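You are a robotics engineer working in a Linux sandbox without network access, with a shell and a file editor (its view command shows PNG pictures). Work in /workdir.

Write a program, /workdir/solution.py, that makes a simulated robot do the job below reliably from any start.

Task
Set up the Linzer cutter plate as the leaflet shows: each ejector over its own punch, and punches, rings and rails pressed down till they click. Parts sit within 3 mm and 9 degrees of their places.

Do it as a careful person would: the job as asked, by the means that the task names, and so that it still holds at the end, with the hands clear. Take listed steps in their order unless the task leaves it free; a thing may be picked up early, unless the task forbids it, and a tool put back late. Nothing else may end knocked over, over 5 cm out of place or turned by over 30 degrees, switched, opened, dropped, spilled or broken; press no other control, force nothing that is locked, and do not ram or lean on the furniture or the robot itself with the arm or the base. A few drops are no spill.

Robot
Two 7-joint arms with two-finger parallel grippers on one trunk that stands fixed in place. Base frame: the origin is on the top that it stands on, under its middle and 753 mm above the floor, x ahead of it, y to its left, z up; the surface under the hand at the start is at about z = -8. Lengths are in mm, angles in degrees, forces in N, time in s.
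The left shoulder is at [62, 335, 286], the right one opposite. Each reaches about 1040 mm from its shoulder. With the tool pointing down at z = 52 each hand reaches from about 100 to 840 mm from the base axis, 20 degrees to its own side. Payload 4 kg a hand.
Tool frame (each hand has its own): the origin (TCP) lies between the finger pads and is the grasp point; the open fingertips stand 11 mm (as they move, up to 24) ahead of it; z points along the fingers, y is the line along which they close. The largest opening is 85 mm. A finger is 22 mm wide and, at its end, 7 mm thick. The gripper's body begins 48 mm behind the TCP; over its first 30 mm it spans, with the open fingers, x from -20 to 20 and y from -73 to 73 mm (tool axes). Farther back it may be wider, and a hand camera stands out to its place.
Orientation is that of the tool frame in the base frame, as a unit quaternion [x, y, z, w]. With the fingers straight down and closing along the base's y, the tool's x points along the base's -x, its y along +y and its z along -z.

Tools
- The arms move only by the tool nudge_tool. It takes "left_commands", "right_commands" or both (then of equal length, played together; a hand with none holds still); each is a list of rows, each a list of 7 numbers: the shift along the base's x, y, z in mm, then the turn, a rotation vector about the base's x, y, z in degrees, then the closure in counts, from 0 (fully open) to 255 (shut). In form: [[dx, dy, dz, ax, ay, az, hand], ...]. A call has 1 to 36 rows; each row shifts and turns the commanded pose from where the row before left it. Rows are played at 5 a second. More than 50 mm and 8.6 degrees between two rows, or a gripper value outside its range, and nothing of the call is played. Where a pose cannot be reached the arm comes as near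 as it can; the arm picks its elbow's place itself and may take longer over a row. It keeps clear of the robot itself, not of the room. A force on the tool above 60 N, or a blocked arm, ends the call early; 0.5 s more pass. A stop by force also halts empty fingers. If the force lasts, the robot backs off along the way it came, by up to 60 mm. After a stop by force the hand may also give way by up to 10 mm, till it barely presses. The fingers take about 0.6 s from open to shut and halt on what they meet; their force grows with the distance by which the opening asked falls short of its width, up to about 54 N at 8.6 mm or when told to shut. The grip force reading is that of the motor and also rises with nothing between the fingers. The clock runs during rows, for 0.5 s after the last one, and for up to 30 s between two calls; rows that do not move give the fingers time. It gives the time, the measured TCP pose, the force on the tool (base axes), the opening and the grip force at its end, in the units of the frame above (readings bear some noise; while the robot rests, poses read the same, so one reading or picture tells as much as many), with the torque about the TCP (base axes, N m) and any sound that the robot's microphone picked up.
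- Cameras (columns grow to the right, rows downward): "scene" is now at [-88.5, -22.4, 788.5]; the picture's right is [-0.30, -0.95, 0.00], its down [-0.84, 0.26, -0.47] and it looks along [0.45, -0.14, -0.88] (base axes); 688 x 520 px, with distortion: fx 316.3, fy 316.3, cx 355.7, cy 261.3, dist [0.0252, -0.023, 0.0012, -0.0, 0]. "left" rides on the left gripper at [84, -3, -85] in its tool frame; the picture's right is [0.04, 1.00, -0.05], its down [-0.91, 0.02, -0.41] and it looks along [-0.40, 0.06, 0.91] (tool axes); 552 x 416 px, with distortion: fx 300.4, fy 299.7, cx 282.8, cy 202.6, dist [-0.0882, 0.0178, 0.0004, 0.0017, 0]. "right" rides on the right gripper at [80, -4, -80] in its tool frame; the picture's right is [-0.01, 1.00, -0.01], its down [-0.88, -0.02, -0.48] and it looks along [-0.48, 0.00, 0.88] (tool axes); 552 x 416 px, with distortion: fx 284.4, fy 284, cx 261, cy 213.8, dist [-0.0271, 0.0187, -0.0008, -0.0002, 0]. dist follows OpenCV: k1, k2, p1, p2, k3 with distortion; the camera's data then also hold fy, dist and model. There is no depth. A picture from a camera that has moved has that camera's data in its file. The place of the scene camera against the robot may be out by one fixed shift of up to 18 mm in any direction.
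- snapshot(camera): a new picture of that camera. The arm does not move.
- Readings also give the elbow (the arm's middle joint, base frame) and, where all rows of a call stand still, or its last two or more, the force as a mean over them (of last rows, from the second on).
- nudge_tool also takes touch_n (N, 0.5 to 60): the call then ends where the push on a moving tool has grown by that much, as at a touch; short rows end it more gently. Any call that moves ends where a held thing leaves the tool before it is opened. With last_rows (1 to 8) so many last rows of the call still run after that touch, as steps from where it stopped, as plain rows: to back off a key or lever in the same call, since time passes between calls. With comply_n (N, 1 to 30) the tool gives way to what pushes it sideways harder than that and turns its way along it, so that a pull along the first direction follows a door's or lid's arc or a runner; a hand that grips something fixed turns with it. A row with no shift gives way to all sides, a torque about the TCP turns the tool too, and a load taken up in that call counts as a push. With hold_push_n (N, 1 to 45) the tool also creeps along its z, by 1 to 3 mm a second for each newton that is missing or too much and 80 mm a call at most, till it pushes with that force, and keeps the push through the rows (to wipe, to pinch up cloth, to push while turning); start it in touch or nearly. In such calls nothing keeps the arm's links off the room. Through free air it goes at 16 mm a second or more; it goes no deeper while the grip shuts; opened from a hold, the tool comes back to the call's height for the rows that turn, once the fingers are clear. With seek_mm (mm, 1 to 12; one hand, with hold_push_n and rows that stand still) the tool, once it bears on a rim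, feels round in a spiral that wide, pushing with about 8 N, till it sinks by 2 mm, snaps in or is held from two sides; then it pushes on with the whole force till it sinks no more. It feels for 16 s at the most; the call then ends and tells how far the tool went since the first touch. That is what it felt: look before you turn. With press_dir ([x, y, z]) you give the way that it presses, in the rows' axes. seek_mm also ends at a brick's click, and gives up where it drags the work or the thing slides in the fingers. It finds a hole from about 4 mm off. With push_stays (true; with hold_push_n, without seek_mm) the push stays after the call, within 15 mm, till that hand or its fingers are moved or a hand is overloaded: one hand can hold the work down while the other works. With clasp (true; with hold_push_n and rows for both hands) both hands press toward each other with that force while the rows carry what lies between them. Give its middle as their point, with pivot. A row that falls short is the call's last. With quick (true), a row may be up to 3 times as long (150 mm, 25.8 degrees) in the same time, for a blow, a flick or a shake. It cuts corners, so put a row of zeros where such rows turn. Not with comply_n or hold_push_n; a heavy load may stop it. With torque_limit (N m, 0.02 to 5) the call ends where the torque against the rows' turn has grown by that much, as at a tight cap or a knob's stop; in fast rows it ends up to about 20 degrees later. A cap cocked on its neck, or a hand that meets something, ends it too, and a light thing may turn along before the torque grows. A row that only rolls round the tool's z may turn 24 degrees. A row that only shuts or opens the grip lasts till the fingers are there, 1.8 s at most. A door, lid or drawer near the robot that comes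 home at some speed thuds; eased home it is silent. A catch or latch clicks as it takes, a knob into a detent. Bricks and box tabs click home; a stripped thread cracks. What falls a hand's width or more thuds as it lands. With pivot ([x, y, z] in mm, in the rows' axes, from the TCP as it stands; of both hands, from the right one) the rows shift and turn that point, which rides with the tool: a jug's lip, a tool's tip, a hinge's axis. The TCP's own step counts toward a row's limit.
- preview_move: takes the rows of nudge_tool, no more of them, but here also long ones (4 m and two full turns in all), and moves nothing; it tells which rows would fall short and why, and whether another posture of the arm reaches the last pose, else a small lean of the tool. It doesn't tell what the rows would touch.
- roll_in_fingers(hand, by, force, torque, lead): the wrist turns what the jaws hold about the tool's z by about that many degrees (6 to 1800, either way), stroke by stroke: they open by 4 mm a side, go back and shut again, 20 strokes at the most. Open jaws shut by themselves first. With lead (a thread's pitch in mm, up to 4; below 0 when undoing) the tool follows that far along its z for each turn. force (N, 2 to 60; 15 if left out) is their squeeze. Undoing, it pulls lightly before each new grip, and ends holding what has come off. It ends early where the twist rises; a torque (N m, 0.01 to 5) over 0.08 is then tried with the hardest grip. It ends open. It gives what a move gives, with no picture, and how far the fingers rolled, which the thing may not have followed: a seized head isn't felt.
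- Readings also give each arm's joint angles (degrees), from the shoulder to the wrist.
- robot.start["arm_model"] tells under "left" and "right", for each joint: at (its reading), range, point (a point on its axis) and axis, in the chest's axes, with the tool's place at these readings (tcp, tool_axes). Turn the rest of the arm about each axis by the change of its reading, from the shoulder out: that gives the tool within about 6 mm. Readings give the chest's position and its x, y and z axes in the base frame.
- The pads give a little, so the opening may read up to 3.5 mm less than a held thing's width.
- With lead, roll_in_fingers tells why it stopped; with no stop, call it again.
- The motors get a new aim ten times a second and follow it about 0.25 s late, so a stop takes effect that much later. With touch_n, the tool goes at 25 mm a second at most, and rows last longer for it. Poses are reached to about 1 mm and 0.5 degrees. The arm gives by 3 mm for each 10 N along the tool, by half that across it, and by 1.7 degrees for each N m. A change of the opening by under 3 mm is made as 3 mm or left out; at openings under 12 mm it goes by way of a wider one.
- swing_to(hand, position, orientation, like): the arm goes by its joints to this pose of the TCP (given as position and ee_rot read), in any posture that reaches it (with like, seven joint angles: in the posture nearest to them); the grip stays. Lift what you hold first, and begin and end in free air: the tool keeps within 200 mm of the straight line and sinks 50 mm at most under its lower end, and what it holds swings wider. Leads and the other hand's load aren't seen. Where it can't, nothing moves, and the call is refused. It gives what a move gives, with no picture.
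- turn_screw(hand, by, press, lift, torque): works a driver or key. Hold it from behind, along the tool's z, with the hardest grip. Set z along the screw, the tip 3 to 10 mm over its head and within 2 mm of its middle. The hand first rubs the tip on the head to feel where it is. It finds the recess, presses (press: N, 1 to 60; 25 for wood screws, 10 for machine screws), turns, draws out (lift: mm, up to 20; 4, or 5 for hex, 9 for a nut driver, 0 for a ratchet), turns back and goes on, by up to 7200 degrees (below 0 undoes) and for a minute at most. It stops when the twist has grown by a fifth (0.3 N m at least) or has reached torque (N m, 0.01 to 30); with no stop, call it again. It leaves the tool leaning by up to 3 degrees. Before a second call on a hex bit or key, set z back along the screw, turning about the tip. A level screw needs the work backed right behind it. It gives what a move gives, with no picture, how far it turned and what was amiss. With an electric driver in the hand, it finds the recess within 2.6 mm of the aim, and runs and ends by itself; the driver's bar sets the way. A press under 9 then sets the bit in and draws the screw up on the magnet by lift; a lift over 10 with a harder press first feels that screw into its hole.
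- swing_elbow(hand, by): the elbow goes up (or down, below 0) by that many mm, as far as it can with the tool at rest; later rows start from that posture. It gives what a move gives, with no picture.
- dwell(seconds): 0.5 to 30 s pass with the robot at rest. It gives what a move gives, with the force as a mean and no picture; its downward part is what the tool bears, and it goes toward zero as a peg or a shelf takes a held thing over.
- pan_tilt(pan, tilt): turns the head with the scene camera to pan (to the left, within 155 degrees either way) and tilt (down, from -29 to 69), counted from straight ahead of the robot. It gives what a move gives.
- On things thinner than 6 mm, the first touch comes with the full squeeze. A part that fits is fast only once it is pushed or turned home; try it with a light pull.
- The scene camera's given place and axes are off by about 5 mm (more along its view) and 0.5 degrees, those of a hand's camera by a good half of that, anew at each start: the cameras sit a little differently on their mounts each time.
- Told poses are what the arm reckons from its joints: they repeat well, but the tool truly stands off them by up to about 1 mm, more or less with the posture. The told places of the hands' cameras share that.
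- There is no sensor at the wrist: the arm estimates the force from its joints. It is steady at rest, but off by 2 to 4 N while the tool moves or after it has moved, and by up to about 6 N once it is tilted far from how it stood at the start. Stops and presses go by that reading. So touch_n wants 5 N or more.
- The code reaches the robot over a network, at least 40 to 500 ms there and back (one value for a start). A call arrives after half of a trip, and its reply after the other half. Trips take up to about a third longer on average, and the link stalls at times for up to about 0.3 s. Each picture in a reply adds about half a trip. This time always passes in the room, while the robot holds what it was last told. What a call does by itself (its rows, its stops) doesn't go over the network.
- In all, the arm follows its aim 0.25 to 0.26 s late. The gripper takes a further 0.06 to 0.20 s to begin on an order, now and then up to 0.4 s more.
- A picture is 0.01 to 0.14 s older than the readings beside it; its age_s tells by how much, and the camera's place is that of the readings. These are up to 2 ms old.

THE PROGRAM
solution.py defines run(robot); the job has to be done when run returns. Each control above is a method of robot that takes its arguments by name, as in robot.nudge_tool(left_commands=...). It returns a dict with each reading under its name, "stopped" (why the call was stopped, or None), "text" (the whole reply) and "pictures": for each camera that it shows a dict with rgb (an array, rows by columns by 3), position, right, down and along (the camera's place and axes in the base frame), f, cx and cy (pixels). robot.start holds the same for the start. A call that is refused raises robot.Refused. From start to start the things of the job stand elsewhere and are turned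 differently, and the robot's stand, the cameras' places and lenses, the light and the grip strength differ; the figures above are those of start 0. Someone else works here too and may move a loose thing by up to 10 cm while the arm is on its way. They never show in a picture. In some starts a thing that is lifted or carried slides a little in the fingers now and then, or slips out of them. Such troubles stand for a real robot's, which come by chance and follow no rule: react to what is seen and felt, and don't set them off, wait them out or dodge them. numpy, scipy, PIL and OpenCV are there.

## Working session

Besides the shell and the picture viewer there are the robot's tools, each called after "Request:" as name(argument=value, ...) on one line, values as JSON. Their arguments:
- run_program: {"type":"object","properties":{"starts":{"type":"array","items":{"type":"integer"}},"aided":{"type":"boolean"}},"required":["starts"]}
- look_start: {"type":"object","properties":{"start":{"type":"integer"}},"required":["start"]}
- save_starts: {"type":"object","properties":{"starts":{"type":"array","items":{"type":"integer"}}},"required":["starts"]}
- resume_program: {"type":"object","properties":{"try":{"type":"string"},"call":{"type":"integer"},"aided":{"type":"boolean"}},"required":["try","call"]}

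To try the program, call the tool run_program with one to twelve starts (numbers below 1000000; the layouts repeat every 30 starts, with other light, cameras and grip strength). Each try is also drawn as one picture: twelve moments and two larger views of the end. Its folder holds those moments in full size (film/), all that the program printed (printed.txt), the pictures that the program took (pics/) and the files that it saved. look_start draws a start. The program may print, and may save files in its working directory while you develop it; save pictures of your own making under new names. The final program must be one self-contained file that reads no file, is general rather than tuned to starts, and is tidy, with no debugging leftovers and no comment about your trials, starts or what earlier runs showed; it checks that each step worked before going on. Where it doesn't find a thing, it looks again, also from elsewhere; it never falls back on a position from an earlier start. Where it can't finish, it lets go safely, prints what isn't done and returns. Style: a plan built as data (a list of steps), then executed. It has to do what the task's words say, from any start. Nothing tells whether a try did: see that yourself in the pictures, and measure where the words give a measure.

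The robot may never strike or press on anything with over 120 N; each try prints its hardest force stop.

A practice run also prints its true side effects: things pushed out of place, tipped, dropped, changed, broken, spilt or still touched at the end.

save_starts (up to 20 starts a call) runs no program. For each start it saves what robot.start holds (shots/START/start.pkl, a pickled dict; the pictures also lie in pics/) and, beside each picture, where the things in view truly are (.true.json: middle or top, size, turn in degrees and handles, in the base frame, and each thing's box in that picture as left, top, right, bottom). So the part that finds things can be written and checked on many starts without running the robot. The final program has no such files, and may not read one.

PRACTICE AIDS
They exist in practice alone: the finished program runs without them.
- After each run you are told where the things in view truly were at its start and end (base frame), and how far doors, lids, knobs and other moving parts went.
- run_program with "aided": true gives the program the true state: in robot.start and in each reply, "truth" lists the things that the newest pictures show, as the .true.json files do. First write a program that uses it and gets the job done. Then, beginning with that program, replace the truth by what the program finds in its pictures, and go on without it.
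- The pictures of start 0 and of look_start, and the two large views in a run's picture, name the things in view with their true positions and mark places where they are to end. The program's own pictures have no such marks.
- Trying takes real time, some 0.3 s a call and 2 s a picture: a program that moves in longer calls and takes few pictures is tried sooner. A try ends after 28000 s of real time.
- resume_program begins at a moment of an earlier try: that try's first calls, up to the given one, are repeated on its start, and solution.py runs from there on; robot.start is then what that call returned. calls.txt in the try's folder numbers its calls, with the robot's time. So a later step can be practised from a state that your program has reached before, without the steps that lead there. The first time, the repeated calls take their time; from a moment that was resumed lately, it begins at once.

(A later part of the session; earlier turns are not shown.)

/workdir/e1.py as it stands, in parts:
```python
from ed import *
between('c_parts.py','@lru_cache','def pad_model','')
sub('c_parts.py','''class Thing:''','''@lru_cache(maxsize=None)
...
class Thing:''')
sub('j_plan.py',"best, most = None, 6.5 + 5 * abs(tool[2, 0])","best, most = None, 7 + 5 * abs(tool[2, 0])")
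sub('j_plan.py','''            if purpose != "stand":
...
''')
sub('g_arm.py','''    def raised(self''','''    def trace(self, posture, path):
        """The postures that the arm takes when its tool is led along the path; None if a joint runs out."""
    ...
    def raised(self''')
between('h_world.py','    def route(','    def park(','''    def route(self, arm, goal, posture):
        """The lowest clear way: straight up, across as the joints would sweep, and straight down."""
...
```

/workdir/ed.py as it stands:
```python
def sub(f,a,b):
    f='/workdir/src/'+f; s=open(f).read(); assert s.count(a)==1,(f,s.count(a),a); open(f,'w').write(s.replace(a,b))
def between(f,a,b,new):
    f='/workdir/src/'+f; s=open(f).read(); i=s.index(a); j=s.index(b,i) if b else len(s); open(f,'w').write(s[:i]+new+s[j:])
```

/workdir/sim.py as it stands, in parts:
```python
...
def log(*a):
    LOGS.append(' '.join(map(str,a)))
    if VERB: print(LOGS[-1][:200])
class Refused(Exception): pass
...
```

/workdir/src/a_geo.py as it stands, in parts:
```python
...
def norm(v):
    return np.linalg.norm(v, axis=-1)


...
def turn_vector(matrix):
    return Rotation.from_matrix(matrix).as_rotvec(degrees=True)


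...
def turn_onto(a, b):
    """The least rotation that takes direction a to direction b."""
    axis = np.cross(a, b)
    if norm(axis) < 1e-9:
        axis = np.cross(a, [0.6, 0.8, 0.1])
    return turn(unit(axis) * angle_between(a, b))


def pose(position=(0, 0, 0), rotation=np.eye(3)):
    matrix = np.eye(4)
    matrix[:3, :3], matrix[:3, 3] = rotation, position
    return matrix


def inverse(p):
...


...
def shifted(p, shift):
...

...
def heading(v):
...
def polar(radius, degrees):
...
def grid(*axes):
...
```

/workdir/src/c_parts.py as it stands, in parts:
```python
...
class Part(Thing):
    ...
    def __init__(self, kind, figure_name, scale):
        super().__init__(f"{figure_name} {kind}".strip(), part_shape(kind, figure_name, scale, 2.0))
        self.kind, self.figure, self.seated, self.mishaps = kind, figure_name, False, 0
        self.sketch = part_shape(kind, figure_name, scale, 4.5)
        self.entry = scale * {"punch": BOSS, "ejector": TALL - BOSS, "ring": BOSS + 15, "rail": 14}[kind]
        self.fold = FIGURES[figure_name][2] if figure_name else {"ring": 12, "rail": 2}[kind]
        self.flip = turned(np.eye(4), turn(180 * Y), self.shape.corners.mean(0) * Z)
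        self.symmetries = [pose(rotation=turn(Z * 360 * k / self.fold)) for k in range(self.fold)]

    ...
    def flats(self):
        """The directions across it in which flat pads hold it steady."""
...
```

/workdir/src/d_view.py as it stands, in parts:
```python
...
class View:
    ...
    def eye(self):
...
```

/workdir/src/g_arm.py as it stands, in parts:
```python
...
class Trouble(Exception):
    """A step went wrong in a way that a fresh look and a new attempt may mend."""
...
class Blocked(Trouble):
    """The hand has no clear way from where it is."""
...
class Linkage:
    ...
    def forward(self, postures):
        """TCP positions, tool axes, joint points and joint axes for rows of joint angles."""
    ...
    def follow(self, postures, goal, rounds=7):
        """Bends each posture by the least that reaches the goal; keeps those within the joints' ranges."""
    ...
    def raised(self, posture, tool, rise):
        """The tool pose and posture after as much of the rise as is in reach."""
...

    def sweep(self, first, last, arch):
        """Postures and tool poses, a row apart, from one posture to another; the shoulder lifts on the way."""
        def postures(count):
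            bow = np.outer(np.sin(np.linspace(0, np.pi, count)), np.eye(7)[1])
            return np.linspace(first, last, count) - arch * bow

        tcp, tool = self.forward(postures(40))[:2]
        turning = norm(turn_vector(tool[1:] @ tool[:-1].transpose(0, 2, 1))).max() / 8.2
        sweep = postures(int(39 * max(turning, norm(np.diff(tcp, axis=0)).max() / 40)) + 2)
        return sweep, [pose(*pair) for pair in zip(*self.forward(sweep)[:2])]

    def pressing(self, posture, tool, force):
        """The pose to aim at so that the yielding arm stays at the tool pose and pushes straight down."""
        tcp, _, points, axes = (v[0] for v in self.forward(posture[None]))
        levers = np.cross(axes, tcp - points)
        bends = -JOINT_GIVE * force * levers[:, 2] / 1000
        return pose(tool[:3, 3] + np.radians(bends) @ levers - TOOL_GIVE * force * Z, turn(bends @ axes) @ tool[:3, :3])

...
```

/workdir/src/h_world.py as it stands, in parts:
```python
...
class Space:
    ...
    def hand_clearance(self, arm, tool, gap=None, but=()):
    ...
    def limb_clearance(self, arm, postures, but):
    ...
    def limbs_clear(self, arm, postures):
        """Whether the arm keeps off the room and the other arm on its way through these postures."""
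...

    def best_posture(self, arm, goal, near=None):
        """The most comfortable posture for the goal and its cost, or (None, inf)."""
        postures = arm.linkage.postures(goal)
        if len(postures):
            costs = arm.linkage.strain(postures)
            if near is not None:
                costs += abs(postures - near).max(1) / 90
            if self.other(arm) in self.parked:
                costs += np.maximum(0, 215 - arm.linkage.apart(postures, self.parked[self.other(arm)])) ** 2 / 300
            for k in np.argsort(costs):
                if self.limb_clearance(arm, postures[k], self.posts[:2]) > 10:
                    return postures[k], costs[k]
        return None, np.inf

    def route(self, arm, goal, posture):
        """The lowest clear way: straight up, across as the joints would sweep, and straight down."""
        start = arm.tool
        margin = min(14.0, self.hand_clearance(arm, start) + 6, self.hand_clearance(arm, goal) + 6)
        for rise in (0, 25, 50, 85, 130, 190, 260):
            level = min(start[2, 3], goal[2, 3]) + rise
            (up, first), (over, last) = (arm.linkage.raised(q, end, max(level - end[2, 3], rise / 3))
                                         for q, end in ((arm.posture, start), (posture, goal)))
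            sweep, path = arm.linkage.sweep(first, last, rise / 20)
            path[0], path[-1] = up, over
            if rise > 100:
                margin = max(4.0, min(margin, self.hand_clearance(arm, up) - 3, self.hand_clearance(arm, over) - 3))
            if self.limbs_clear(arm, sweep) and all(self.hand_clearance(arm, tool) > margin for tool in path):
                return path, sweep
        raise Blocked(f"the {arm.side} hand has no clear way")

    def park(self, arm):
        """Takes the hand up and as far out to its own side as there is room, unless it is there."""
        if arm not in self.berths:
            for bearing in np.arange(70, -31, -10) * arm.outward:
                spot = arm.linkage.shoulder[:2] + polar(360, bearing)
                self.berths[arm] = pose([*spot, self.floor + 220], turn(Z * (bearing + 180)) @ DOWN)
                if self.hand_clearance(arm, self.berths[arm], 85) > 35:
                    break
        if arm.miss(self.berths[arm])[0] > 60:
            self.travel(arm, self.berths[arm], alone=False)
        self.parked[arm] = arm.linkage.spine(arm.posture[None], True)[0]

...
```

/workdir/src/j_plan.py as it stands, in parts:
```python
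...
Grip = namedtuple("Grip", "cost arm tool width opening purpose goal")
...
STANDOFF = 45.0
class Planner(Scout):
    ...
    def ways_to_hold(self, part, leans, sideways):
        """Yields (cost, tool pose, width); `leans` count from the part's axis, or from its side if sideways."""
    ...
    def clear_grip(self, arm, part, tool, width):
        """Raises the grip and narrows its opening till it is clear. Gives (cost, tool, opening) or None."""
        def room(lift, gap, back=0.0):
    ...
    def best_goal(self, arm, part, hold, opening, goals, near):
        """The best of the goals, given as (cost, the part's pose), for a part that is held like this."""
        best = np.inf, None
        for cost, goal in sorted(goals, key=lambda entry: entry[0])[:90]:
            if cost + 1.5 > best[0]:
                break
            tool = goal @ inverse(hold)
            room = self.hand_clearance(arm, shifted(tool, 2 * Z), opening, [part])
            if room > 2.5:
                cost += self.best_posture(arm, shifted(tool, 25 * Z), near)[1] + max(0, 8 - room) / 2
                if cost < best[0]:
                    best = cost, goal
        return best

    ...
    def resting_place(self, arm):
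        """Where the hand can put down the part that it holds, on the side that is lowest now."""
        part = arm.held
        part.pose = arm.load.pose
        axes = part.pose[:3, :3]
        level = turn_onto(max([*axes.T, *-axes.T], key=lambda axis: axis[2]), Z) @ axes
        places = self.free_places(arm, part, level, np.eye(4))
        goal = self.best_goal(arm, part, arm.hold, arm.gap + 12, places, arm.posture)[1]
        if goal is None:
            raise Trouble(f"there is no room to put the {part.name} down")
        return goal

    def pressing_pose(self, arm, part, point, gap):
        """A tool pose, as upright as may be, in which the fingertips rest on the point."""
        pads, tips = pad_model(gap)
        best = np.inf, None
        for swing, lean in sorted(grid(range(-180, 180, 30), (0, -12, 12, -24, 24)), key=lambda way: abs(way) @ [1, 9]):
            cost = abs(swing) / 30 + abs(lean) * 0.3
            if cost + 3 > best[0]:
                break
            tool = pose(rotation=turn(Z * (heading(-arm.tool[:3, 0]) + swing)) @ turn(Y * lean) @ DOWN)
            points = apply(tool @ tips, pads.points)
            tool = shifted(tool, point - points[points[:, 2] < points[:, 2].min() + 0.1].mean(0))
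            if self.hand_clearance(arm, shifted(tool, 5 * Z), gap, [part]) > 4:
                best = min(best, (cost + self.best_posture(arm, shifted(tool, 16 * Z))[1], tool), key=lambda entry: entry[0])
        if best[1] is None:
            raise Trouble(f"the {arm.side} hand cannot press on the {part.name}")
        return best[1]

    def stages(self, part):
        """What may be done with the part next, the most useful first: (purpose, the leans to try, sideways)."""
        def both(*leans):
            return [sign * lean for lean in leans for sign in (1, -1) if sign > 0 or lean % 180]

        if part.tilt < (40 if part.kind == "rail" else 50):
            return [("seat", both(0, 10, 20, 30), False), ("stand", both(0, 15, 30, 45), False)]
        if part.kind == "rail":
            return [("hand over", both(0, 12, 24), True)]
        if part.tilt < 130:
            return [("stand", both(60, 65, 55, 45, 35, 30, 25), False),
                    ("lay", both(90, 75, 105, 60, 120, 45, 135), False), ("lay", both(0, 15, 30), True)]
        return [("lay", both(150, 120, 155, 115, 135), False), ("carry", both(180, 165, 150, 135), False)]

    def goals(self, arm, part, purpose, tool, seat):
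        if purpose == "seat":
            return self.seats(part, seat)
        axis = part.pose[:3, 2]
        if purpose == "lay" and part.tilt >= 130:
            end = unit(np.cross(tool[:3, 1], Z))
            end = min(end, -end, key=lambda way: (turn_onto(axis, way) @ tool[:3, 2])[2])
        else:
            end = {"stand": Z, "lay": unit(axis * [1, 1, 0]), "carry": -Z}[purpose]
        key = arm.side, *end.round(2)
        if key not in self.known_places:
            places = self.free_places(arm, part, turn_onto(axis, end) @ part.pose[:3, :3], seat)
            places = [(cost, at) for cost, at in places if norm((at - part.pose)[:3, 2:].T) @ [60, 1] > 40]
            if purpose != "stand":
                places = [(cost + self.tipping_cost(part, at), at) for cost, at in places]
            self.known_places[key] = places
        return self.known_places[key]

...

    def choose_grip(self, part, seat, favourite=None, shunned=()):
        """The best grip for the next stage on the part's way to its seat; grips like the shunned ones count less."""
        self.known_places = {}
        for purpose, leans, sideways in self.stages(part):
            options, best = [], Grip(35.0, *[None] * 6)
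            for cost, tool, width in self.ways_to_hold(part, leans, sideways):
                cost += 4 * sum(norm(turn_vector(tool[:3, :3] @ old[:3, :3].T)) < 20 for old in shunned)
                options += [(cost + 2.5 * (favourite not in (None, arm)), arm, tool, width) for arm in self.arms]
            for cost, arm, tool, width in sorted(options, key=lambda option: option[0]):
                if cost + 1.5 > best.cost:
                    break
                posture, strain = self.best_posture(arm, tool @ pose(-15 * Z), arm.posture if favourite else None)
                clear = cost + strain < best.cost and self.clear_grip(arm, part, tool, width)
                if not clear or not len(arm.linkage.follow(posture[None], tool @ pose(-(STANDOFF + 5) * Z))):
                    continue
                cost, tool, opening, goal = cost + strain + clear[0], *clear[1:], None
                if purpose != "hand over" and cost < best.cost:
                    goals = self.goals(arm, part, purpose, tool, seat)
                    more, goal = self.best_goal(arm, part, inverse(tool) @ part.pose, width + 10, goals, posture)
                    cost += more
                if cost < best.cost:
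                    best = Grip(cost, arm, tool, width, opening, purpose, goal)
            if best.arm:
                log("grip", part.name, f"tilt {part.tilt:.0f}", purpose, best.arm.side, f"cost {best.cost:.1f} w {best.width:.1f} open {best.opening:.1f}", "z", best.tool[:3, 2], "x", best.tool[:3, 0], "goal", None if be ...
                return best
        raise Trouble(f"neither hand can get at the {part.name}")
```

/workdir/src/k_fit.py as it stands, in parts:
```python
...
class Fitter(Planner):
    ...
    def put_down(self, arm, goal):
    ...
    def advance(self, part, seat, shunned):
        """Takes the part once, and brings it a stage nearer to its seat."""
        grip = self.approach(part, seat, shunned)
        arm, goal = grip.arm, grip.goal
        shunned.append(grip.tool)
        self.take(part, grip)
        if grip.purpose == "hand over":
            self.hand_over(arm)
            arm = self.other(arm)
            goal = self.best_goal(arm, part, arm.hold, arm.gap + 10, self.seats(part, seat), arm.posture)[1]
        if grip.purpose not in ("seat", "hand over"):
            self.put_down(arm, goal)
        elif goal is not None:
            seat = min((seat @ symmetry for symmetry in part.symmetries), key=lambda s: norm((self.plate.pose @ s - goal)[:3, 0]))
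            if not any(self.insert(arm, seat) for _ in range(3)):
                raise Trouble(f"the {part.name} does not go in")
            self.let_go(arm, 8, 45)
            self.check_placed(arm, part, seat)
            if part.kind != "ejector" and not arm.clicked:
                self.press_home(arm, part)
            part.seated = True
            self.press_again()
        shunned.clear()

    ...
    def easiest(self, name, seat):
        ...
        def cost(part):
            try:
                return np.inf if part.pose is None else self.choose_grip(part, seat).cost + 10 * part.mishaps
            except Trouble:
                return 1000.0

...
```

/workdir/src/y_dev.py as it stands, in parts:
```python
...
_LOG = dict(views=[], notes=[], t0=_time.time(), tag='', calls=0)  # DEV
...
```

```bash
cd /workdir && sed -i "s/    if VERB: print(LOGS\[-1\]\[:200\])/    if VERB: print(' '.join(LOGS[-1].split())[:220]); a[0]=='TROUBLE' and print('    at',[(f.name,f.lineno) for f in __import__('traceback').extract_tb(a[1].__traceback__)])/" sim.py; V=1 python3 sim.py 2 2>&1 | grep -m3 -B4 -A1 "TROUBLE.*reach"; python3 t9.py | tail -22
```

```text
travel right [346.42 191.99 94.29] 34 [ 48. 47. -0. 84. -35. 48. -81.] [ 9. 0. 16. 0. -13. 6. 8.] 0.0
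travel right [341.58 180.01 94.29] 26 [72. 61. 0. 52. 21. 85. 47.] [-0. 0. -0. -0. 0. 0. -0.] 0.0
inspect heart punch right {'heart punch': (0.9, 1.0), 'diamond punch': (0.9, 0.0)} moved [0. 0. 0.] [0.9, 0.9]
grip heart punch tilt 90 stand right cost 12.6 w 21.8 open 35.8 z [ 0.19 -0.48 -0.86] x [-0.53 0.69 -0.5 ] goal [350. 186. 4.]
TROUBLE the right hand cannot reach there
    at [('fit_part', 274), ('advance', 220), ('approach', 22), ('travel', 106), ('go', 117)]
--
travel right [346.42 191.99 94.29] 26 [ 48. 47. -0. 84. -35. 48. -81.] [ 8. 0. 14. 0. -12. 5. 8.] 0.0
travel right [341.58 180.01 94.29] 26 [72. 61. 0. 52. 21. 85. 47.] [-0. 0. -1. -0. 1. 0. -0.] 0.0
inspect heart punch right {'heart punch': (0.9, 1.0), 'diamond punch': (0.9, 0.0)} moved [0. 0. 0.] [0.9, 0.9]
grip heart punch tilt 90 stand right cost 12.6 w 21.8 open 35.8 z [ 0.19 -0.48 -0.86] x [-0.53 0.69 -0.5 ] goal [350. 186. 4.]
TROUBLE the right hand cannot reach there
    at [('fit_part', 274), ('advance', 220), ('approach', 22), ('travel', 106), ('go', 117)]
--
travel right [341.58 180.01 94.29] 2 [72. 61. 0. 52. 21. 85. 47.] [-0. 0. -1. -0. 1. 0. -0.] 0.0
travel right [346.42 191.99 94.29] 26 [ 48. 47. -0. 84. -35. 48. -81.] [ 8. 0. 13. 0. -11. 5. 7.] 0.0
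inspect heart punch right {'heart punch': (0.9, 1.0), 'diamond punch': (0.9, 0.0)} moved [0. 0. 0.] [0.9, 0.9]
grip heart punch tilt 90 stand right cost 13.8 w 21.8 open 35.8 z [ 0.19 -0.48 -0.86] x [-0.53 0.69 -0.5 ] goal [350. 186. 4.]
TROUBLE the right hand cannot reach there
    at [('fit_part', 274), ('advance', 220), ('approach', 22), ('travel', 106), ('go', 117)]
right 3.3 0.0 [-0.1, 0.3, -0.1, 0.3]
left 6.5 0.0 [-0.1, 1.1, -0.1, 0.3]
right 6.5 0.0 [-0.1, 0.3, -0.1, 1.6]
left 6.5 0.0 [-0.1, 0.3, -0.1, 0.3]
right 6.5 0.0 [-0.1, 0.3, -0.1, 0.3]
left 6.5 0.0 [-0.1, 1.1, -0.1, 0.3]
right 6.5 0.0 [-0.1, 0.3, -0.1, 2.3]
left 6.5 None [-0.1, 0.3, -0.1, 0.3]
right 6.5 None [-0.1, 0.3, -0.1, 0.3]
left 3.3 0.0 [-0.1, 0.3, -0.1, 0.3]
right 3.3 0.0 [-0.1, 0.3, -0.1, 0.3]
left 3.3 0.0 [-0.1, 0.3, -0.1, 1.1]
right 3.3 0.0 [-0.1, 2.0, -0.1, 0.3]
left 6.5 0.0 [-0.1, 0.3, -0.1, 0.3]
right 6.5 0.0 [-0.1, 0.3, -0.1, 0.3]
left 6.5 0.0 [-0.1, 0.3, -0.1, 1.1]
right 6.5 0.0 [-0.1, 2.3, -0.1, 0.3]
left 6.5 0.0 [-0.1, 0.3, -0.1, 0.3]
right 6.5 0.0 [-0.1, 0.3, -0.1, 0.3]
left 6.5 0.0 [-0.1, 0.3, -0.1, 1.1]
right 6.5 0.0 [-0.1, 1.6, -0.1, 0.3]
plate 11.7; leaflet 67.9; board 100.5; board 98.0; star ejector 27.9; heart ejector 9.8; diamond ejector 43.0; star punch 33.6; ring 5.8; heart punch 109.6; ring 37.4; diamond punch 51.7; ring 24.1; rail 151.6; rail -0.1; arm's foot 317.7; arm's foot 289.2; mast 255.9; 
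```

```bash
cd /workdir && awk '/^--- 2 /{p=1} /^--- 3 /{p=0} p' lst.txt; grep "rail" lst.txt | awk '{print $10}' | sort -n | uniq -c | tr '\n' ';'; echo; for k in punch ejector ring; do grep -E "$k \[" lst.txt | awk '{print int(($10+5)/10)*10}' | sort -n | uniq -c | tr -s ' \n' ' '; echo; done; python3 -c "
import cv2,numpy as np
ims=[cv2.resize(cv2.imread(f'shots/{s}/pics/000_scene.png')[150:370,150:590],None,fx=1.5,fy=1.5) for s in (2,29)]
cv2.imwrite('v/m.png',np.hstack(ims))"
```

```text
--- 2 [413.2, 200.8, 330.9] [431.2, -160.2, 270.3] [4.8, 63.0]
   punch board [374, 279, -3] [280, 280, 13] -97.0 0 [-9, 3] slr
   ring board [299, -270, -3] [280, 280, 13] -101.0 0 [-9, 3] slr
   diamond ejector [248, 297, 11] [42, 42, 15] -33.0 0 [3, 18] slr
   heart ejector [460, 156, 11] [42, 42, 15] -68.0 0 [3, 18] slr
   star ejector [402, 250, 11] [42, 42, 15] 102.0 0 [3, 18] slr
   cutter plate leaflet [596, 16, 114] [390, 179, 246] -97.0 0 [-9, 237] slr
   cutter plate [341, 6, 5] [236, 138, 28] -97.0 0 [-9, 18] slr
   diamond punch [253, 83, 1] [21, 28, 29] 157.0 90 [-9, 12] slr
   heart punch [344, 186, 15] [25, 23, 29] -114.0 90 [3, 26] slr
   star punch [450, 435, 5] [26, 24, 29] -42.0 0 [-9, 19] slr
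   roller rail [299, -256, 18] [216, 18, 29] -170.0 0 [3, 32] slr
   roller rail [424, -74, 7] [216, 18, 29] -95.0 90 [-9, 23] slr
   fluted ring [238, -150, 18] [50, 50, 29] 36.0 0 [3, 32] slr
   fluted ring [419, -309, 18] [50, 50, 29] 75.0 0 [3, 32] slr
   fluted ring [196, -87, 11] [50, 50, 29] -51.0 16 [-12, 35] slr
     35 0;      1 88;      3 89;     32 90;      3 91;      1 95;      2 96;      1 108;      1 122;
 41 0 1 60 76 90 1 180 
 112 0 4 20 4 30 
 103 0 13 20 
```

View /workdir/v/m.png

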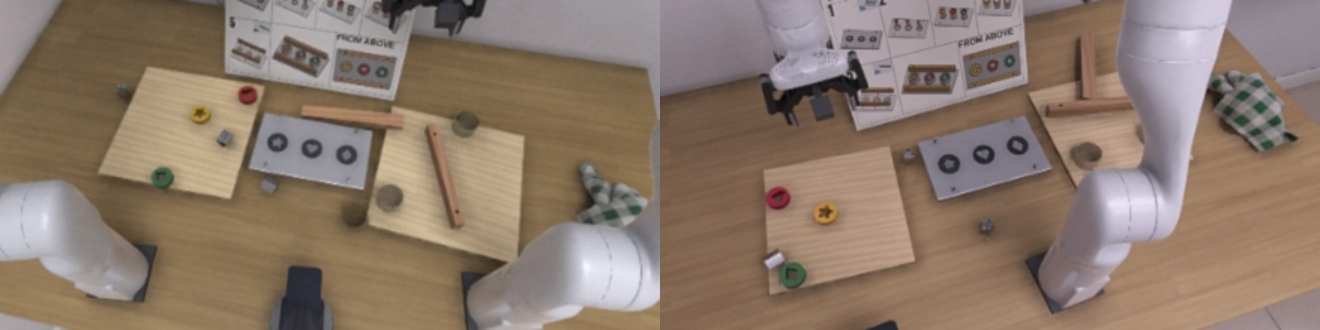

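```bash
cd /workdir && python3 - <<'E'
from ed import *
between('j_plan.py','    def stages','    def goals','''    def stages(self, part):
        """What may be done with the part next: (purpose, the leans to try, sideways). Only the first is progress."""
        def both(*leans):
            return [sign * lean for lean in leans for sign in (1, -1) if sign > 0 or lean % 180]

        if part.tilt < (40 if part.kind == "rail" else 50):
            return [("seat", both(0, 10, 20, 30), False), ("stand", both(0, 15, 30, 45), False)]
        if part.kind == "rail":
            return [("hand over", both(0, 12, 24), True)]
        if part.tilt < 130:
            return [("stand", both(60, 65, 55, 45, 35, 30, 25), False),
                    ("lay", both(90, 75, 105, 60, 120, 45, 135), False), ("lay", both(0, 15, 30), True)]
        return [("lay", both(150, 120, 155, 115, 135), False), ("carry", both(180, 165, 150, 135), False)]

''')
between('j_plan.py','    def choose_grip',None,'''    def choose_grip(self, part, seat, favourite=None, shunned=()):
        """The best grip for the next stage on the part's way to its seat; grips like the shunned ones count less."""
        self.known_places, options, best = {}, [], Grip(60.0 + 8 * part.moves, *[None] * 6)
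        for rank, (purpose, leans, sideways) in enumerate(self.stages(part)):
            for cost, tool, width in self.ways_to_hold(part, leans, sideways):
                cost += 4 * sum(norm(turn_vector(tool[:3, :3] @ old[:3, :3].T)) < 20 for old in shunned)
                cost += rank and 10 + 2 * rank + 8 * part.moves
                options += [(cost + 2.5 * (favourite not in (None, arm)), arm, tool, width, purpose) for arm in self.arms]
        for cost, arm, tool, width, purpose in sorted(options, key=lambda option: option[0]):
            if cost + 1.5 > best.cost:
                break
            posture, strain = self.reach(arm, shifted(tool, 3 * Z) @ pose(-STANDOFF * Z), tool, favourite and arm.posture)
            clear = cost + strain < best.cost and self.clear_grip(arm, part, tool, width)
            if not clear:
                continue
            cost, tool, opening, goal = cost + strain + clear[0], *clear[1:], None
            if purpose != "hand over" and cost < best.cost:
                goals = self.goals(arm, part, purpose, tool, seat)
                more, goal = self.best_goal(arm, part, inverse(tool) @ part.pose, width + 10, goals, posture)
                cost += more
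            if cost < best.cost:
                best = Grip(cost, arm, tool, width, opening, purpose, goal)
        if not best.arm:
            raise Trouble(f"neither hand can get at the {part.name}")
        log("grip", part.name, f"tilt {part.tilt:.0f}", best.purpose, best.arm.side, f"cost {best.cost:.1f} w {best.width:.1f} open {best.opening:.1f}", "z", best.tool[:3, 2], "x", best.tool[:3, 0], "goal", None if best.goal is None else best.goal[:3, 3].round())  # DEV
        return best


''')
sub('j_plan.py','''self.best_posture(arm, shifted(tool, 25 * Z), near)[1] + max''','''self.reach(arm, shifted(tool, 40 * Z), tool, near)[1] + max''')
sub('j_plan.py','''self.best_posture(arm, shifted(tool, 16 * Z))[1], tool)''','''self.reach(arm, shifted(tool, 16 * Z), shifted(tool, -25 * Z))[1], tool)''')
sub('j_plan.py','''        axes = part.pose[:3, :3]
        level = turn_onto(max([*axes.T, *-axes.T], key=lambda axis: axis[2]), Z) @ axes
''','''        sides = np.array([Z, *part.flats()]) @ part.pose[:3, :3].T
        level = turn_onto(max([*sides, *-sides], key=lambda side: side[2]), Z) @ part.pose[:3, :3]
''')
sub('h_world.py','''    def route(self''','''    def reach(self, arm, first, last, near=None):
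        """The best posture for the first pose, and the cost of going on straight from there to the last."""
        posture, cost = self.best_posture(arm, first, near, 15)
        if posture is not None:
            for bent in arm.linkage.follow(posture[None], last):
                if self.limb_clearance(arm, bent, self.posts[:2]) > 10:
                    return posture, cost + max(0, 12 - arm.linkage.room(bent).min()) ** 2 / 8
        return None, np.inf

    def route(self''')
sub('h_world.py','def best_posture(self, arm, goal, near=None):','def best_posture(self, arm, goal, near=None, margin=8):')
sub('h_world.py','self.posts[:2]) > 10:\n                    return postures','self.posts[:2]) > margin:\n                    return postures')
sub('h_world.py','''                return path, sweep
''','''                return path, sweep
            if rise == 260: log("blocked", arm.side, start[:3, 3].round(), goal[:3, 3].round(), arm.posture.round(), posture.round(), "limbs", self.limbs_clear(arm, sweep), round(self.limb_clearance(arm, sweep, self.posts)), "margin", round(margin), [round(self.hand_clearance(arm, tool)) for tool in path[::2]])  # DEV
''')
sub('c_parts.py','self.kind, self.figure, self.seated, self.mishaps = kind, figure_name, False, 0','self.kind, self.figure, self.seated = kind, figure_name, False\n        self.moves = self.mishaps = 0')
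sub('k_fit.py','''            self.put_down(arm, goal)
''','''            self.put_down(arm, goal)
            part.moves += 1
''')
sub('k_fit.py','''            return np.inf if part.pose''','''            return np.inf if part.pose''') if 0 else 0
E
cat > all.sh <<'E'
#!/bin/bash
# usage: all.sh from to
cd /workdir; seq $1 $2 | timeout 560 xargs -P2 -n1 sh -c 'timeout 200 python3 sim.py $0 2>&1 | tail -1' | sort -n | cut -c1-330
E
chmod +x all.sh; ./all.sh 0 29
```

```text
0 done 2 12s rows 732 swings 13 detours 16 short 0 carries 5 high [222 327 462] rows 77 defl 35 {'left hand has no clear way': 13}
1 done 11 26s rows 2495 swings 33 detours 3 short 0 carries 21 high [247 258 381] rows 239 defl 33 {}
2 done 11 21s rows 2241 swings 19 detours 1 short 0 carries 18 high [125 125 135] rows 183 defl 33 {}
3 done 11 28s rows 2374 swings 24 detours 1 short 0 carries 19 high [128 135 135] rows 249 defl 34 {}
4 done 11 22s rows 2121 swings 11 detours 0 short 0 carries 17 high [124 133 136] rows 201 defl 34 {}
5 done 1 38s rows 944 swings 6 detours 0 short 0 carries 1 high [81] rows 8 defl 22 {'her hand can get at the heart punch': 14}
6 done 11 30s rows 2581 swings 21 detours 4 short 0 carries 20 high [132 153 223] rows 241 defl 38 {}
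7 done 2 23s rows 911 swings 17 detours 17 short 0 carries 5 high [ 87  87 138] rows 74 defl 29 {'right hand has no clear way': 13}
8 done 2 48s rows 1800 swings 5 detours 19 short 0 carries 24 high [235 235 355] rows 285 defl 47 {'right hand has no clear way': 10, 'left hand has no clear way': 1}
9 done 11 20s rows 2286 swings 24 detours 1 short 0 carries 19 high [130 180 499] rows 230 defl 32 {}
10 done 11 20s rows 2525 swings 16 detours 2 short 0 carries 21 high [134 230 339] rows 255 defl 37 {}
11 done 11 35s rows 2032 swings 37 detours 19 short 0 carries 16 high [166 247 459] rows 181 defl 35 {'right hand has no clear way': 10}
12 done 11 26s rows 2004 swings 9 detours 1 short 0 carries 16 high [136 238 245] rows 188 defl 36 {}
13 done 11 22s rows 2164 swings 33 detours 4 short 0 carries 17 high [286 319 395] rows 203 defl 38 {}
14 done 11 33s rows 2711 swings 27 detours 5 short 0 carries 21 high [233 328 493] rows 238 defl 34 {}
15 done 1 9s rows 441 swings 9 detours 14 short 0 carries 2 high [112 294] rows 40 defl 26 {'right hand has no clear way': 13}
16 done 11 21s rows 2179 swings 25 detours 5 short 0 carries 18 high [130 147 226] rows 210 defl 37 {}
17 done 11 28s rows 2368 swings 22 detours 3 short 2 carries 19 high [131 202 315] rows 210 defl 34 {'right hand did not get there': 1}
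18 done 2 15s rows 791 swings 8 detours 16 short 0 carries 7 high [224 224 241] rows 126 defl 22 {'left hand has no clear way': 13}
19 done 11 26s rows 2165 swings 21 detours 4 short 0 carries 16 high [143 210 257] rows 197 defl 33 {}
20 done 11 25s rows 2524 swings 13 detours 2 short 0 carries 18 high [121 125 133] rows 229 defl 33 {}
21 done 1 17s rows 704 swings 4 detours 14 short 0 carries 4 high [206 304 324] rows 84 defl 25 {'left hand has no clear way': 13}
22 done 11 31s rows 2338 swings 17 detours 0 short 0 carries 18 high [143 150 319] rows 224 defl 39 {}
23 done 11 47s rows 2432 swings 21 detours 8 short 0 carries 27 high [227 227 227] rows 304 defl 29 {'left hand has no clear way': 3}
24 done 11 25s rows 2179 swings 22 detours 0 short 0 carries 17 high [131 210 503] rows 221 defl 43 {}
25 done 11 27s rows 2197 swings 18 detours 1 short 0 carries 17 high [127 130 483] rows 214 defl 34 {}
26 done 11 28s rows 2283 swings 16 detours 2 short 0 carries 18 high [143 151 193] rows 209 defl 33 {}
27 done 9 29s rows 1989 swings 16 detours 15 short 2 carries 13 high [156 156 228] rows 202 defl 41 {'left hand has no clear way': 13, 'e is no room to put the rail down': 1}
28 done 11 31s rows 2616 swings 20 detours 3 short 0 carries 21 high [228 336 346] rows 224 defl 36 {}
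29 done 9 32s rows 1952 swings 12 detours 4 short 0 carries 13 high [111 147 306] rows 162 defl 48 {'left hand has no clear way': 1, 'e is no room to put the rail down': 13}
```

```bash
cd /workdir && for s in 0 7 8 11 15 18 21 23 27; do echo "-- $s"; V=1 timeout 100 python3 -u sim.py $s 2>&1 | grep -E "^(blocked|TROUBLE|grip|    at)" | grep -m1 -B3 -A1 "TROUBLE.*clear way" | sed 's/\. / /g; s/, / /g' ; done
```

```text
-- 0
grip diamond punch tilt 0 seat right cost 1.2 w 16.6 open 30.6 z [-0 0 -1.] x [-0.98 -0.18 0 ] goal [ 360 -264 5.]
blocked left [370 72 43.] [420 330 212.] [ -7 65 -4 137 74 -65 25.] [ -0 13 0 110 -0 57 0.] limbs True 22 margin 14 [19 -2 -1 27 40 25 21 24 20 13 17 32 40]
blocked left [370 72 43.] [390 120 222.] [ -7 65 -4 137 74 -65 25.] [ 32 16 0 104 -0 60 48.] limbs True 22 margin 14 [19 -4 -6 17 40 32 21 24 40 40 40 40 40]
TROUBLE the left hand has no clear way
    at [('fit_part' 275) ('advance' 220) ('approach' 17) ('inspect' 268) ('watch' 32) ('travel' 113) ('park' 107) ('travel' 119) ('go' 128) ('route' 64) ('route' 96)]
-- 7
blocked right [ 318 -117 146.] [279 284 91.] [ 33 17 -8 121 4 42 52.] [72 72 0 22 4 97 19.] limbs False 22 margin 14 [40 40 40 40 40 40 40 40 40 40 40 40 40]
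blocked right [ 390 -120 225.] [279 284 91.] [ 27 17 -7 103 2 60 60.] [72 72 0 22 4 97 19.] limbs False 22 margin 14 [40 40 40 40 40 40 40 40 40 40 40 40 40]
blocked right [ 390 -120 225.] [279 284 91.] [ 27 17 -6 103 2 60 57.] [72 72 0 22 4 97 19.] limbs False 22 margin 14 [40 40 40 40 40 40 40 40 40 40 40 40 40]
TROUBLE the right hand has no clear way
    at [('fit_part' 275) ('advance' 220) ('approach' 17) ('inspect' 268) ('watch' 32) ('travel' 120) ('go' 128) ('route' 64) ('route' 96)]
-- 8
blocked right [421 46 71.] [411 26 74.] [ 38 61 5 58 -20 88 -27.] [ 14 53 0 120 84 -59 -8.] limbs False -5 margin 14 [40 40 20 -14 -44 -65 -77 -87 -104 -114 -116 -107 -89 -60 -19 30 40 40
blocked right [ 390 -120 230.] [411 26 74.] [ 42 16 13 103 -4 61 -25.] [ 14 53 0 120 84 -59 -8.] limbs True 22 margin 14 [40 40 40 40 40 26 7 -1 3 18 40 40 40 40]
blocked right [ 390 -120 230.] [411 26 74.] [ 29 16 -4 103 1 61 59.] [ 14 53 0 120 84 -59 -8.] limbs True 22 margin 14 [40 40 40 40 40 30 12 3 3 11 29 40 40 40 40]
TROUBLE the right hand has no clear way
    at [('fit_part' 275) ('advance' 229) ('put_down' 88) ('travel' 120) ('go' 128) ('route' 64) ('route' 96)]
-- 11
grip star punch tilt 0 seat right cost 6.1 w 23.2 open 37.2 z [-0.31 0.15 -0.94] x [ 0.85 -0.41 -0.34] goal [319 124 6.]
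blocked right [161 236 88.] [179 231 72.] [ 50 46 -44 110 -88 -25 -75.] [ 67 49 -0 81 -26 52 -77.] limbs False 22 margin 14 [21 40 40 40 40 40 40 40 40 40 40 40 40 40 40 40]
blocked right [161 236 88.] [ 390 -120 224.] [ 50 46 -44 110 -88 -25 -75.] [ 32 16 0 103 -0 60 -128.] limbs False 22 margin 14 [28 40 40 40 40 40 40 40 40 40 40 40 40 40 40 40 40 40 40]
TROUBLE the right hand has no clear way
    at [('fit_part' 275) ('advance' 220) ('approach' 22) ('travel' 119) ('go' 128) ('route' 64) ('route' 96)]
-- 15
grip heart punch tilt 0 seat left cost 1.2 w 22.9 open 36.9 z [ 0 -0 -1.] x [ 0.9 -0.44 0 ] goal [342 -30 12.]
blocked right [400 133 50.] [ 183 -668 218.] [ 25 63 1 95 98 -67 -24.] [-70 13 0 109 -0 58 0.] limbs True 22 margin 14 [40 40 40 36 4 -26 -45 -51 -46 -29 -6 16 40 40 40 40 40 40 40 40 
blocked right [400 133 50.] [ 390 -120 228.] [ 25 63 1 95 98 -67 -24.] [ 32 16 0 103 -0 61 80.] limbs True 22 margin 14 [40 40 40 40 40 22 7 -1 -3 1 10 25 40 40 40 40 40]
TROUBLE the right hand has no clear way
    at [('fit_part' 275) ('advance' 220) ('approach' 17) ('inspect' 268) ('watch' 32) ('travel' 113) ('park' 107) ('travel' 119) ('go' 128) ('route' 64) ('route' 96)]
-- 18
grip diamond punch tilt 0 seat right cost 1.2 w 17.1 open 31.1 z [-0 0 -1.] x [-0.84 0.55 0 ] goal [ 365 -320 7.]
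blocked left [259 128 51.] [420 330 214.] [ -2 56 3 124 125 -62 2.] [ -0 13 0 110 -0 57 0.] limbs True 20 margin 14 [40 40 40 40 40 36 1 -21 -31 -31 -23 -14 -31 -34 -24 -2 29]
blocked left [259 128 51.] [390 120 224.] [ -2 56 3 124 125 -62 2.] [ 32 16 0 103 -0 60 91.] limbs True 22 margin 14 [40 40 40 40 40 40 40 40 19 2 -9 -15 -14 -5 14 40 40 40 40]
TROUBLE the left hand has no clear way
    at [('fit_part' 275) ('advance' 220) ('approach' 17) ('inspect' 268) ('watch' 32) ('travel' 113) ('park' 107) ('travel' 119) ('go' 128) ('route' 64) ('route' 96)]
-- 21
grip heart punch tilt 0 seat right cost 1.3 w 21.4 open 35.4 z [ 0 0 -1.] x [0.63 0.78 0 ] goal [ 321 -116 4.]
blocked left [206 72 35.] [415 392 211.] [ -4 62 -21 123 138 -44 -13.] [-10 14 0 110 -0 56 0.] limbs True 22 margin 14 [40 40 40 40 40 40 12 -18 -33 -36 -26 -6 18 29 26 34 40 40]
blocked left [206 72 35.] [390 120 221.] [ -4 62 -21 123 138 -44 -13.] [ 32 17 0 104 -0 60 104.] limbs True 22 margin 14 [40 40 40 40 40 40 40 40 34 15 3 0 5 21 40 40 40 40]
TROUBLE the left hand has no clear way
    at [('fit_part' 275) ('advance' 220) ('approach' 17) ('inspect' 268) ('watch' 32) ('travel' 113) ('park' 107) ('travel' 119) ('go' 128) ('route' 64) ('route' 96)]
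-- 23
blocked left [344 240 63.] [349 271 63.] [ 51 35 6 130 44 37 13.] [-34 54 0 120 131 -64 -5.] limbs True 22 margin 14 [40 40 40 40 40 26 6 -5 -7 0 17 40 40 40 40 40]
blocked left [390 120 222.] [349 271 63.] [ 23 17 -12 103 4 60 61.] [-34 54 0 120 131 -64 -5.] limbs True 22 margin 14 [40 40 40 40 13 -19 -40 -52 -57 -56 -49 -35 -11 24 40 40 40 40]
blocked left [390 120 222.] [349 271 63.] [ 23 17 -12 103 4 60 58.] [-34 54 0 120 131 -64 -5.] limbs True 22 margin 14 [40 40 40 40 13 -19 -40 -52 -57 -56 -49 -35 -11 24 40 40 40 40]
TROUBLE the left hand has no clear way
    at [('fit_part' 275) ('advance' 229) ('put_down' 88) ('travel' 120) ('go' 128) ('route' 64) ('route' 96)]
-- 27
grip rail tilt 90 hand over right cost 1.3 w 27.8 open 41.8 z [ 0 0 -1.] x [ 0.59 -0.81 0 ] goal None
blocked left [ 322 -107 125.] [ 360 -279 103.] [ -86 -43 -123 134 48 -47 -145.] [64 62 -0 40 0 77 27.] limbs False -5 margin 14 [40 40 40 40 40 40 40 40 40 40 40 40 40 40 40 40 40 40 40,
blocked left [ 322 -107 125.] [390 120 230.] [ -86 -43 -123 134 48 -47 -145.] [ 32 16 0 103 -0 61 -62.] limbs False -5 margin 14 [40 40 40 40 40 40 40 40 40 40 40 40 40]
TROUBLE the left hand has no clear way
    at [('fit_part' 275) ('advance' 233) ('<genexpr>' 233) ('insert' 157) ('line_up' 144) ('travel' 119) ('go' 128) ('route' 64) ('route' 96)]
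```

```bash
cd /workdir && python3 - <<'E'
from ed import *
between('g_arm.py','    def sweep(self','    def pressing','''    def sweep(self, first, last, bulge):
        """Postures, a row apart, in which the wrist turns evenly while the TCP goes round the shoulder.

        The bulge takes the TCP farther from the shoulder in the middle of its way.
        """
        ends = self.forward(np.array([first, last]))[0] - self.shoulder

        def postures(count):
            radius, bearing, height = np.linspace(*np.c_[norm(ends[:, :2]), heading(ends.T), ends[:, 2]], count).T
            radius = radius + bulge * np.sin(np.linspace(0, np.pi, count))
            line, rows = np.c_[polar(radius, bearing), height] + self.shoulder, np.linspace(first, last, count)
            for _ in range(8):
                tcp, _, points, axes = self.forward(rows)
                rates = np.cross(axes, tcp[:, None] - points)[:, :4]
                step = rates @ np.linalg.solve(rates.transpose(0, 2, 1) @ rates + 3000 * np.eye(3), (line - tcp)[..., None])
                rows[:, :4] = np.clip(rows[:, :4] + np.degrees(step[..., 0]), self.low[:4] + 3, self.high[:4] - 3)
            return rows

        tcp, tool = self.forward(postures(40))[:2]
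        turning = norm(turn_vector(tool[1:] @ tool[:-1].transpose(0, 2, 1))).max() / 8.2
        return postures(int(39 * max(turning, norm(np.diff(tcp, axis=0)).max() / 40)) + 2)

''')
between('h_world.py','    def route(self','    def park','''    def route(self, arm, goal, posture):
        """The lowest clear way: straight up, across, and straight down. Gives the poses and postures across."""
        start = arm.tool
        margin = min(14.0, self.hand_clearance(arm, start) + 6, self.hand_clearance(arm, goal) + 6)
        for rise, bulge in sorted(grid((0, 25, 50, 85, 130, 190), (0, 60, -60, 130, -130)), key=lambda way: abs(way).sum()):
            level = min(start[2, 3], goal[2, 3]) + rise
            (up, first), (over, last) = (arm.linkage.raised(q, end, max(level - end[2, 3], rise / 3))
                                         for q, end in ((arm.posture, start), (posture, goal)))
            sweep = arm.linkage.sweep(first, last, bulge)
            path = [up, *(pose(*pair) for pair in zip(*arm.linkage.forward(sweep)[:2]))][:-1] + [over]
            del path[1]
            needed = margin
            if rise + abs(bulge) > 100:
                needed = max(5.0, min(margin, self.hand_clearance(arm, up) - 3, self.hand_clearance(arm, over) - 3))
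            if self.limbs_clear(arm, sweep) and all(self.hand_clearance(arm, tool) > needed for tool in path):
                return path, sweep
            if rise in (50, 190) and not bulge: _LOG[rise] = ("limbs", self.limbs_clear(arm, sweep), round(self.limb_clearance(arm, sweep, self.posts)), "margin", round(needed), [round(self.hand_clearance(arm, tool)) for tool in path[::3]])  # DEV
        log("blocked", arm.side, start[:3, 3].round(), goal[:3, 3].round(), arm.posture.round(), posture.round(), _LOG[50], _LOG[190])  # DEV
        raise Blocked(f"the {arm.side} hand has no clear way")

''')
sub('h_world.py','''            path = [up, *(pose(*pair) for pair in zip(*arm.linkage.forward(sweep)[:2]))][:-1] + [over]
            del path[1]
''','''            path = [pose(*pair) for pair in zip(*arm.linkage.forward(sweep)[:2])]
            path[0], path[-1] = up, over
''')
E
sed -i 's/\[:220\]/[:420]/' sim.py; ./all.sh 0 29
```

```text
0 done 11 23s rows 2075 swings 14 detours 0 short 0 carries 16 high [109 117 122] rows 188 defl 46 {}
1 done 11 26s rows 2459 swings 47 detours 0 short 0 carries 20 high [123 125 125] rows 199 defl 33 {}
2 done 11 21s rows 2202 swings 15 detours 0 short 0 carries 18 high [103 116 117] rows 182 defl 33 {}
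3 done 11 29s rows 2348 swings 30 detours 0 short 0 carries 19 high [111 118 127] rows 233 defl 34 {}
4 done 11 23s rows 2145 swings 18 detours 1 short 0 carries 17 high [115 120 144] rows 215 defl 34 {}
5 done 1 37s rows 926 swings 6 detours 0 short 0 carries 1 high [81] rows 8 defl 22 {'her hand can get at the heart punch': 14}
6 done 11 29s rows 2506 swings 18 detours 0 short 0 carries 20 high [115 123 128] rows 228 defl 38 {}
7 done 11 34s rows 2006 swings 30 detours 0 short 0 carries 17 high [103 126 153] rows 198 defl 40 {}
8 done 11 38s rows 2266 swings 16 detours 0 short 0 carries 18 high [108 125 130] rows 214 defl 49 {}
9 done 11 21s rows 2360 swings 16 detours 0 short 0 carries 19 high [107 118 122] rows 202 defl 31 {}
10 done 11 20s rows 2490 swings 17 detours 0 short 0 carries 20 high [122 126 126] rows 235 defl 37 {}
11 done 11 27s rows 1878 swings 22 detours 0 short 0 carries 16 high [117 119 119] rows 165 defl 34 {}
12 done 11 27s rows 1938 swings 12 detours 0 short 0 carries 16 high [104 107 109] rows 184 defl 36 {}
13 done 11 23s rows 2111 swings 18 detours 0 short 0 carries 16 high [126 144 200] rows 206 defl 38 {}
14 done 11 35s rows 2650 swings 15 detours 0 short 0 carries 21 high [125 141 142] rows 215 defl 36 {}
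15 done 11 21s rows 1997 swings 24 detours 0 short 0 carries 16 high [119 124 149] rows 194 defl 34 {}
16 done 11 22s rows 2120 swings 21 detours 0 short 0 carries 18 high [118 118 123] rows 210 defl 37 {}
17 done 11 30s rows 2328 swings 20 detours 1 short 0 carries 19 high [119 122 127] rows 209 defl 35 {}
18 done 11 24s rows 2213 swings 9 detours 0 short 0 carries 18 high [119 124 149] rows 253 defl 47 {}
19 done 11 27s rows 2097 swings 15 detours 0 short 0 carries 16 high [111 111 119] rows 186 defl 32 {}
20 done 11 25s rows 2594 swings 16 detours 0 short 0 carries 19 high [108 117 121] rows 233 defl 32 {}
21 done 11 38s rows 2524 swings 22 detours 0 short 0 carries 21 high [118 137 179] rows 290 defl 39 {}
22 done 11 31s rows 2328 swings 20 detours 0 short 0 carries 18 high [108 110 116] rows 226 defl 39 {}
23 done 11 32s rows 2100 swings 21 detours 1 short 0 carries 18 high [114 117 117] rows 220 defl 29 {}
24 done 11 25s rows 2235 swings 18 detours 1 short 0 carries 17 high [106 114 125] rows 215 defl 43 {}
25 done 11 25s rows 2144 swings 19 detours 0 short 0 carries 17 high [107 121 127] rows 205 defl 35 {}
26 done 11 28s rows 2335 swings 27 detours 1 short 0 carries 18 high [119 148 163] rows 216 defl 33 {}
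27 done 11 27s rows 2155 swings 57 detours 0 short 0 carries 17 high [110 122 226] rows 668 defl 50 {}
28 done 11 31s rows 2417 swings 26 detours 1 short 0 carries 20 high [105 121 123] rows 226 defl 35 {}
29 done 11 32s rows 2437 swings 38 detours 4 short 0 carries 22 high [126 130 188] rows 287 defl 48 {'left hand has no clear way': 2}
```

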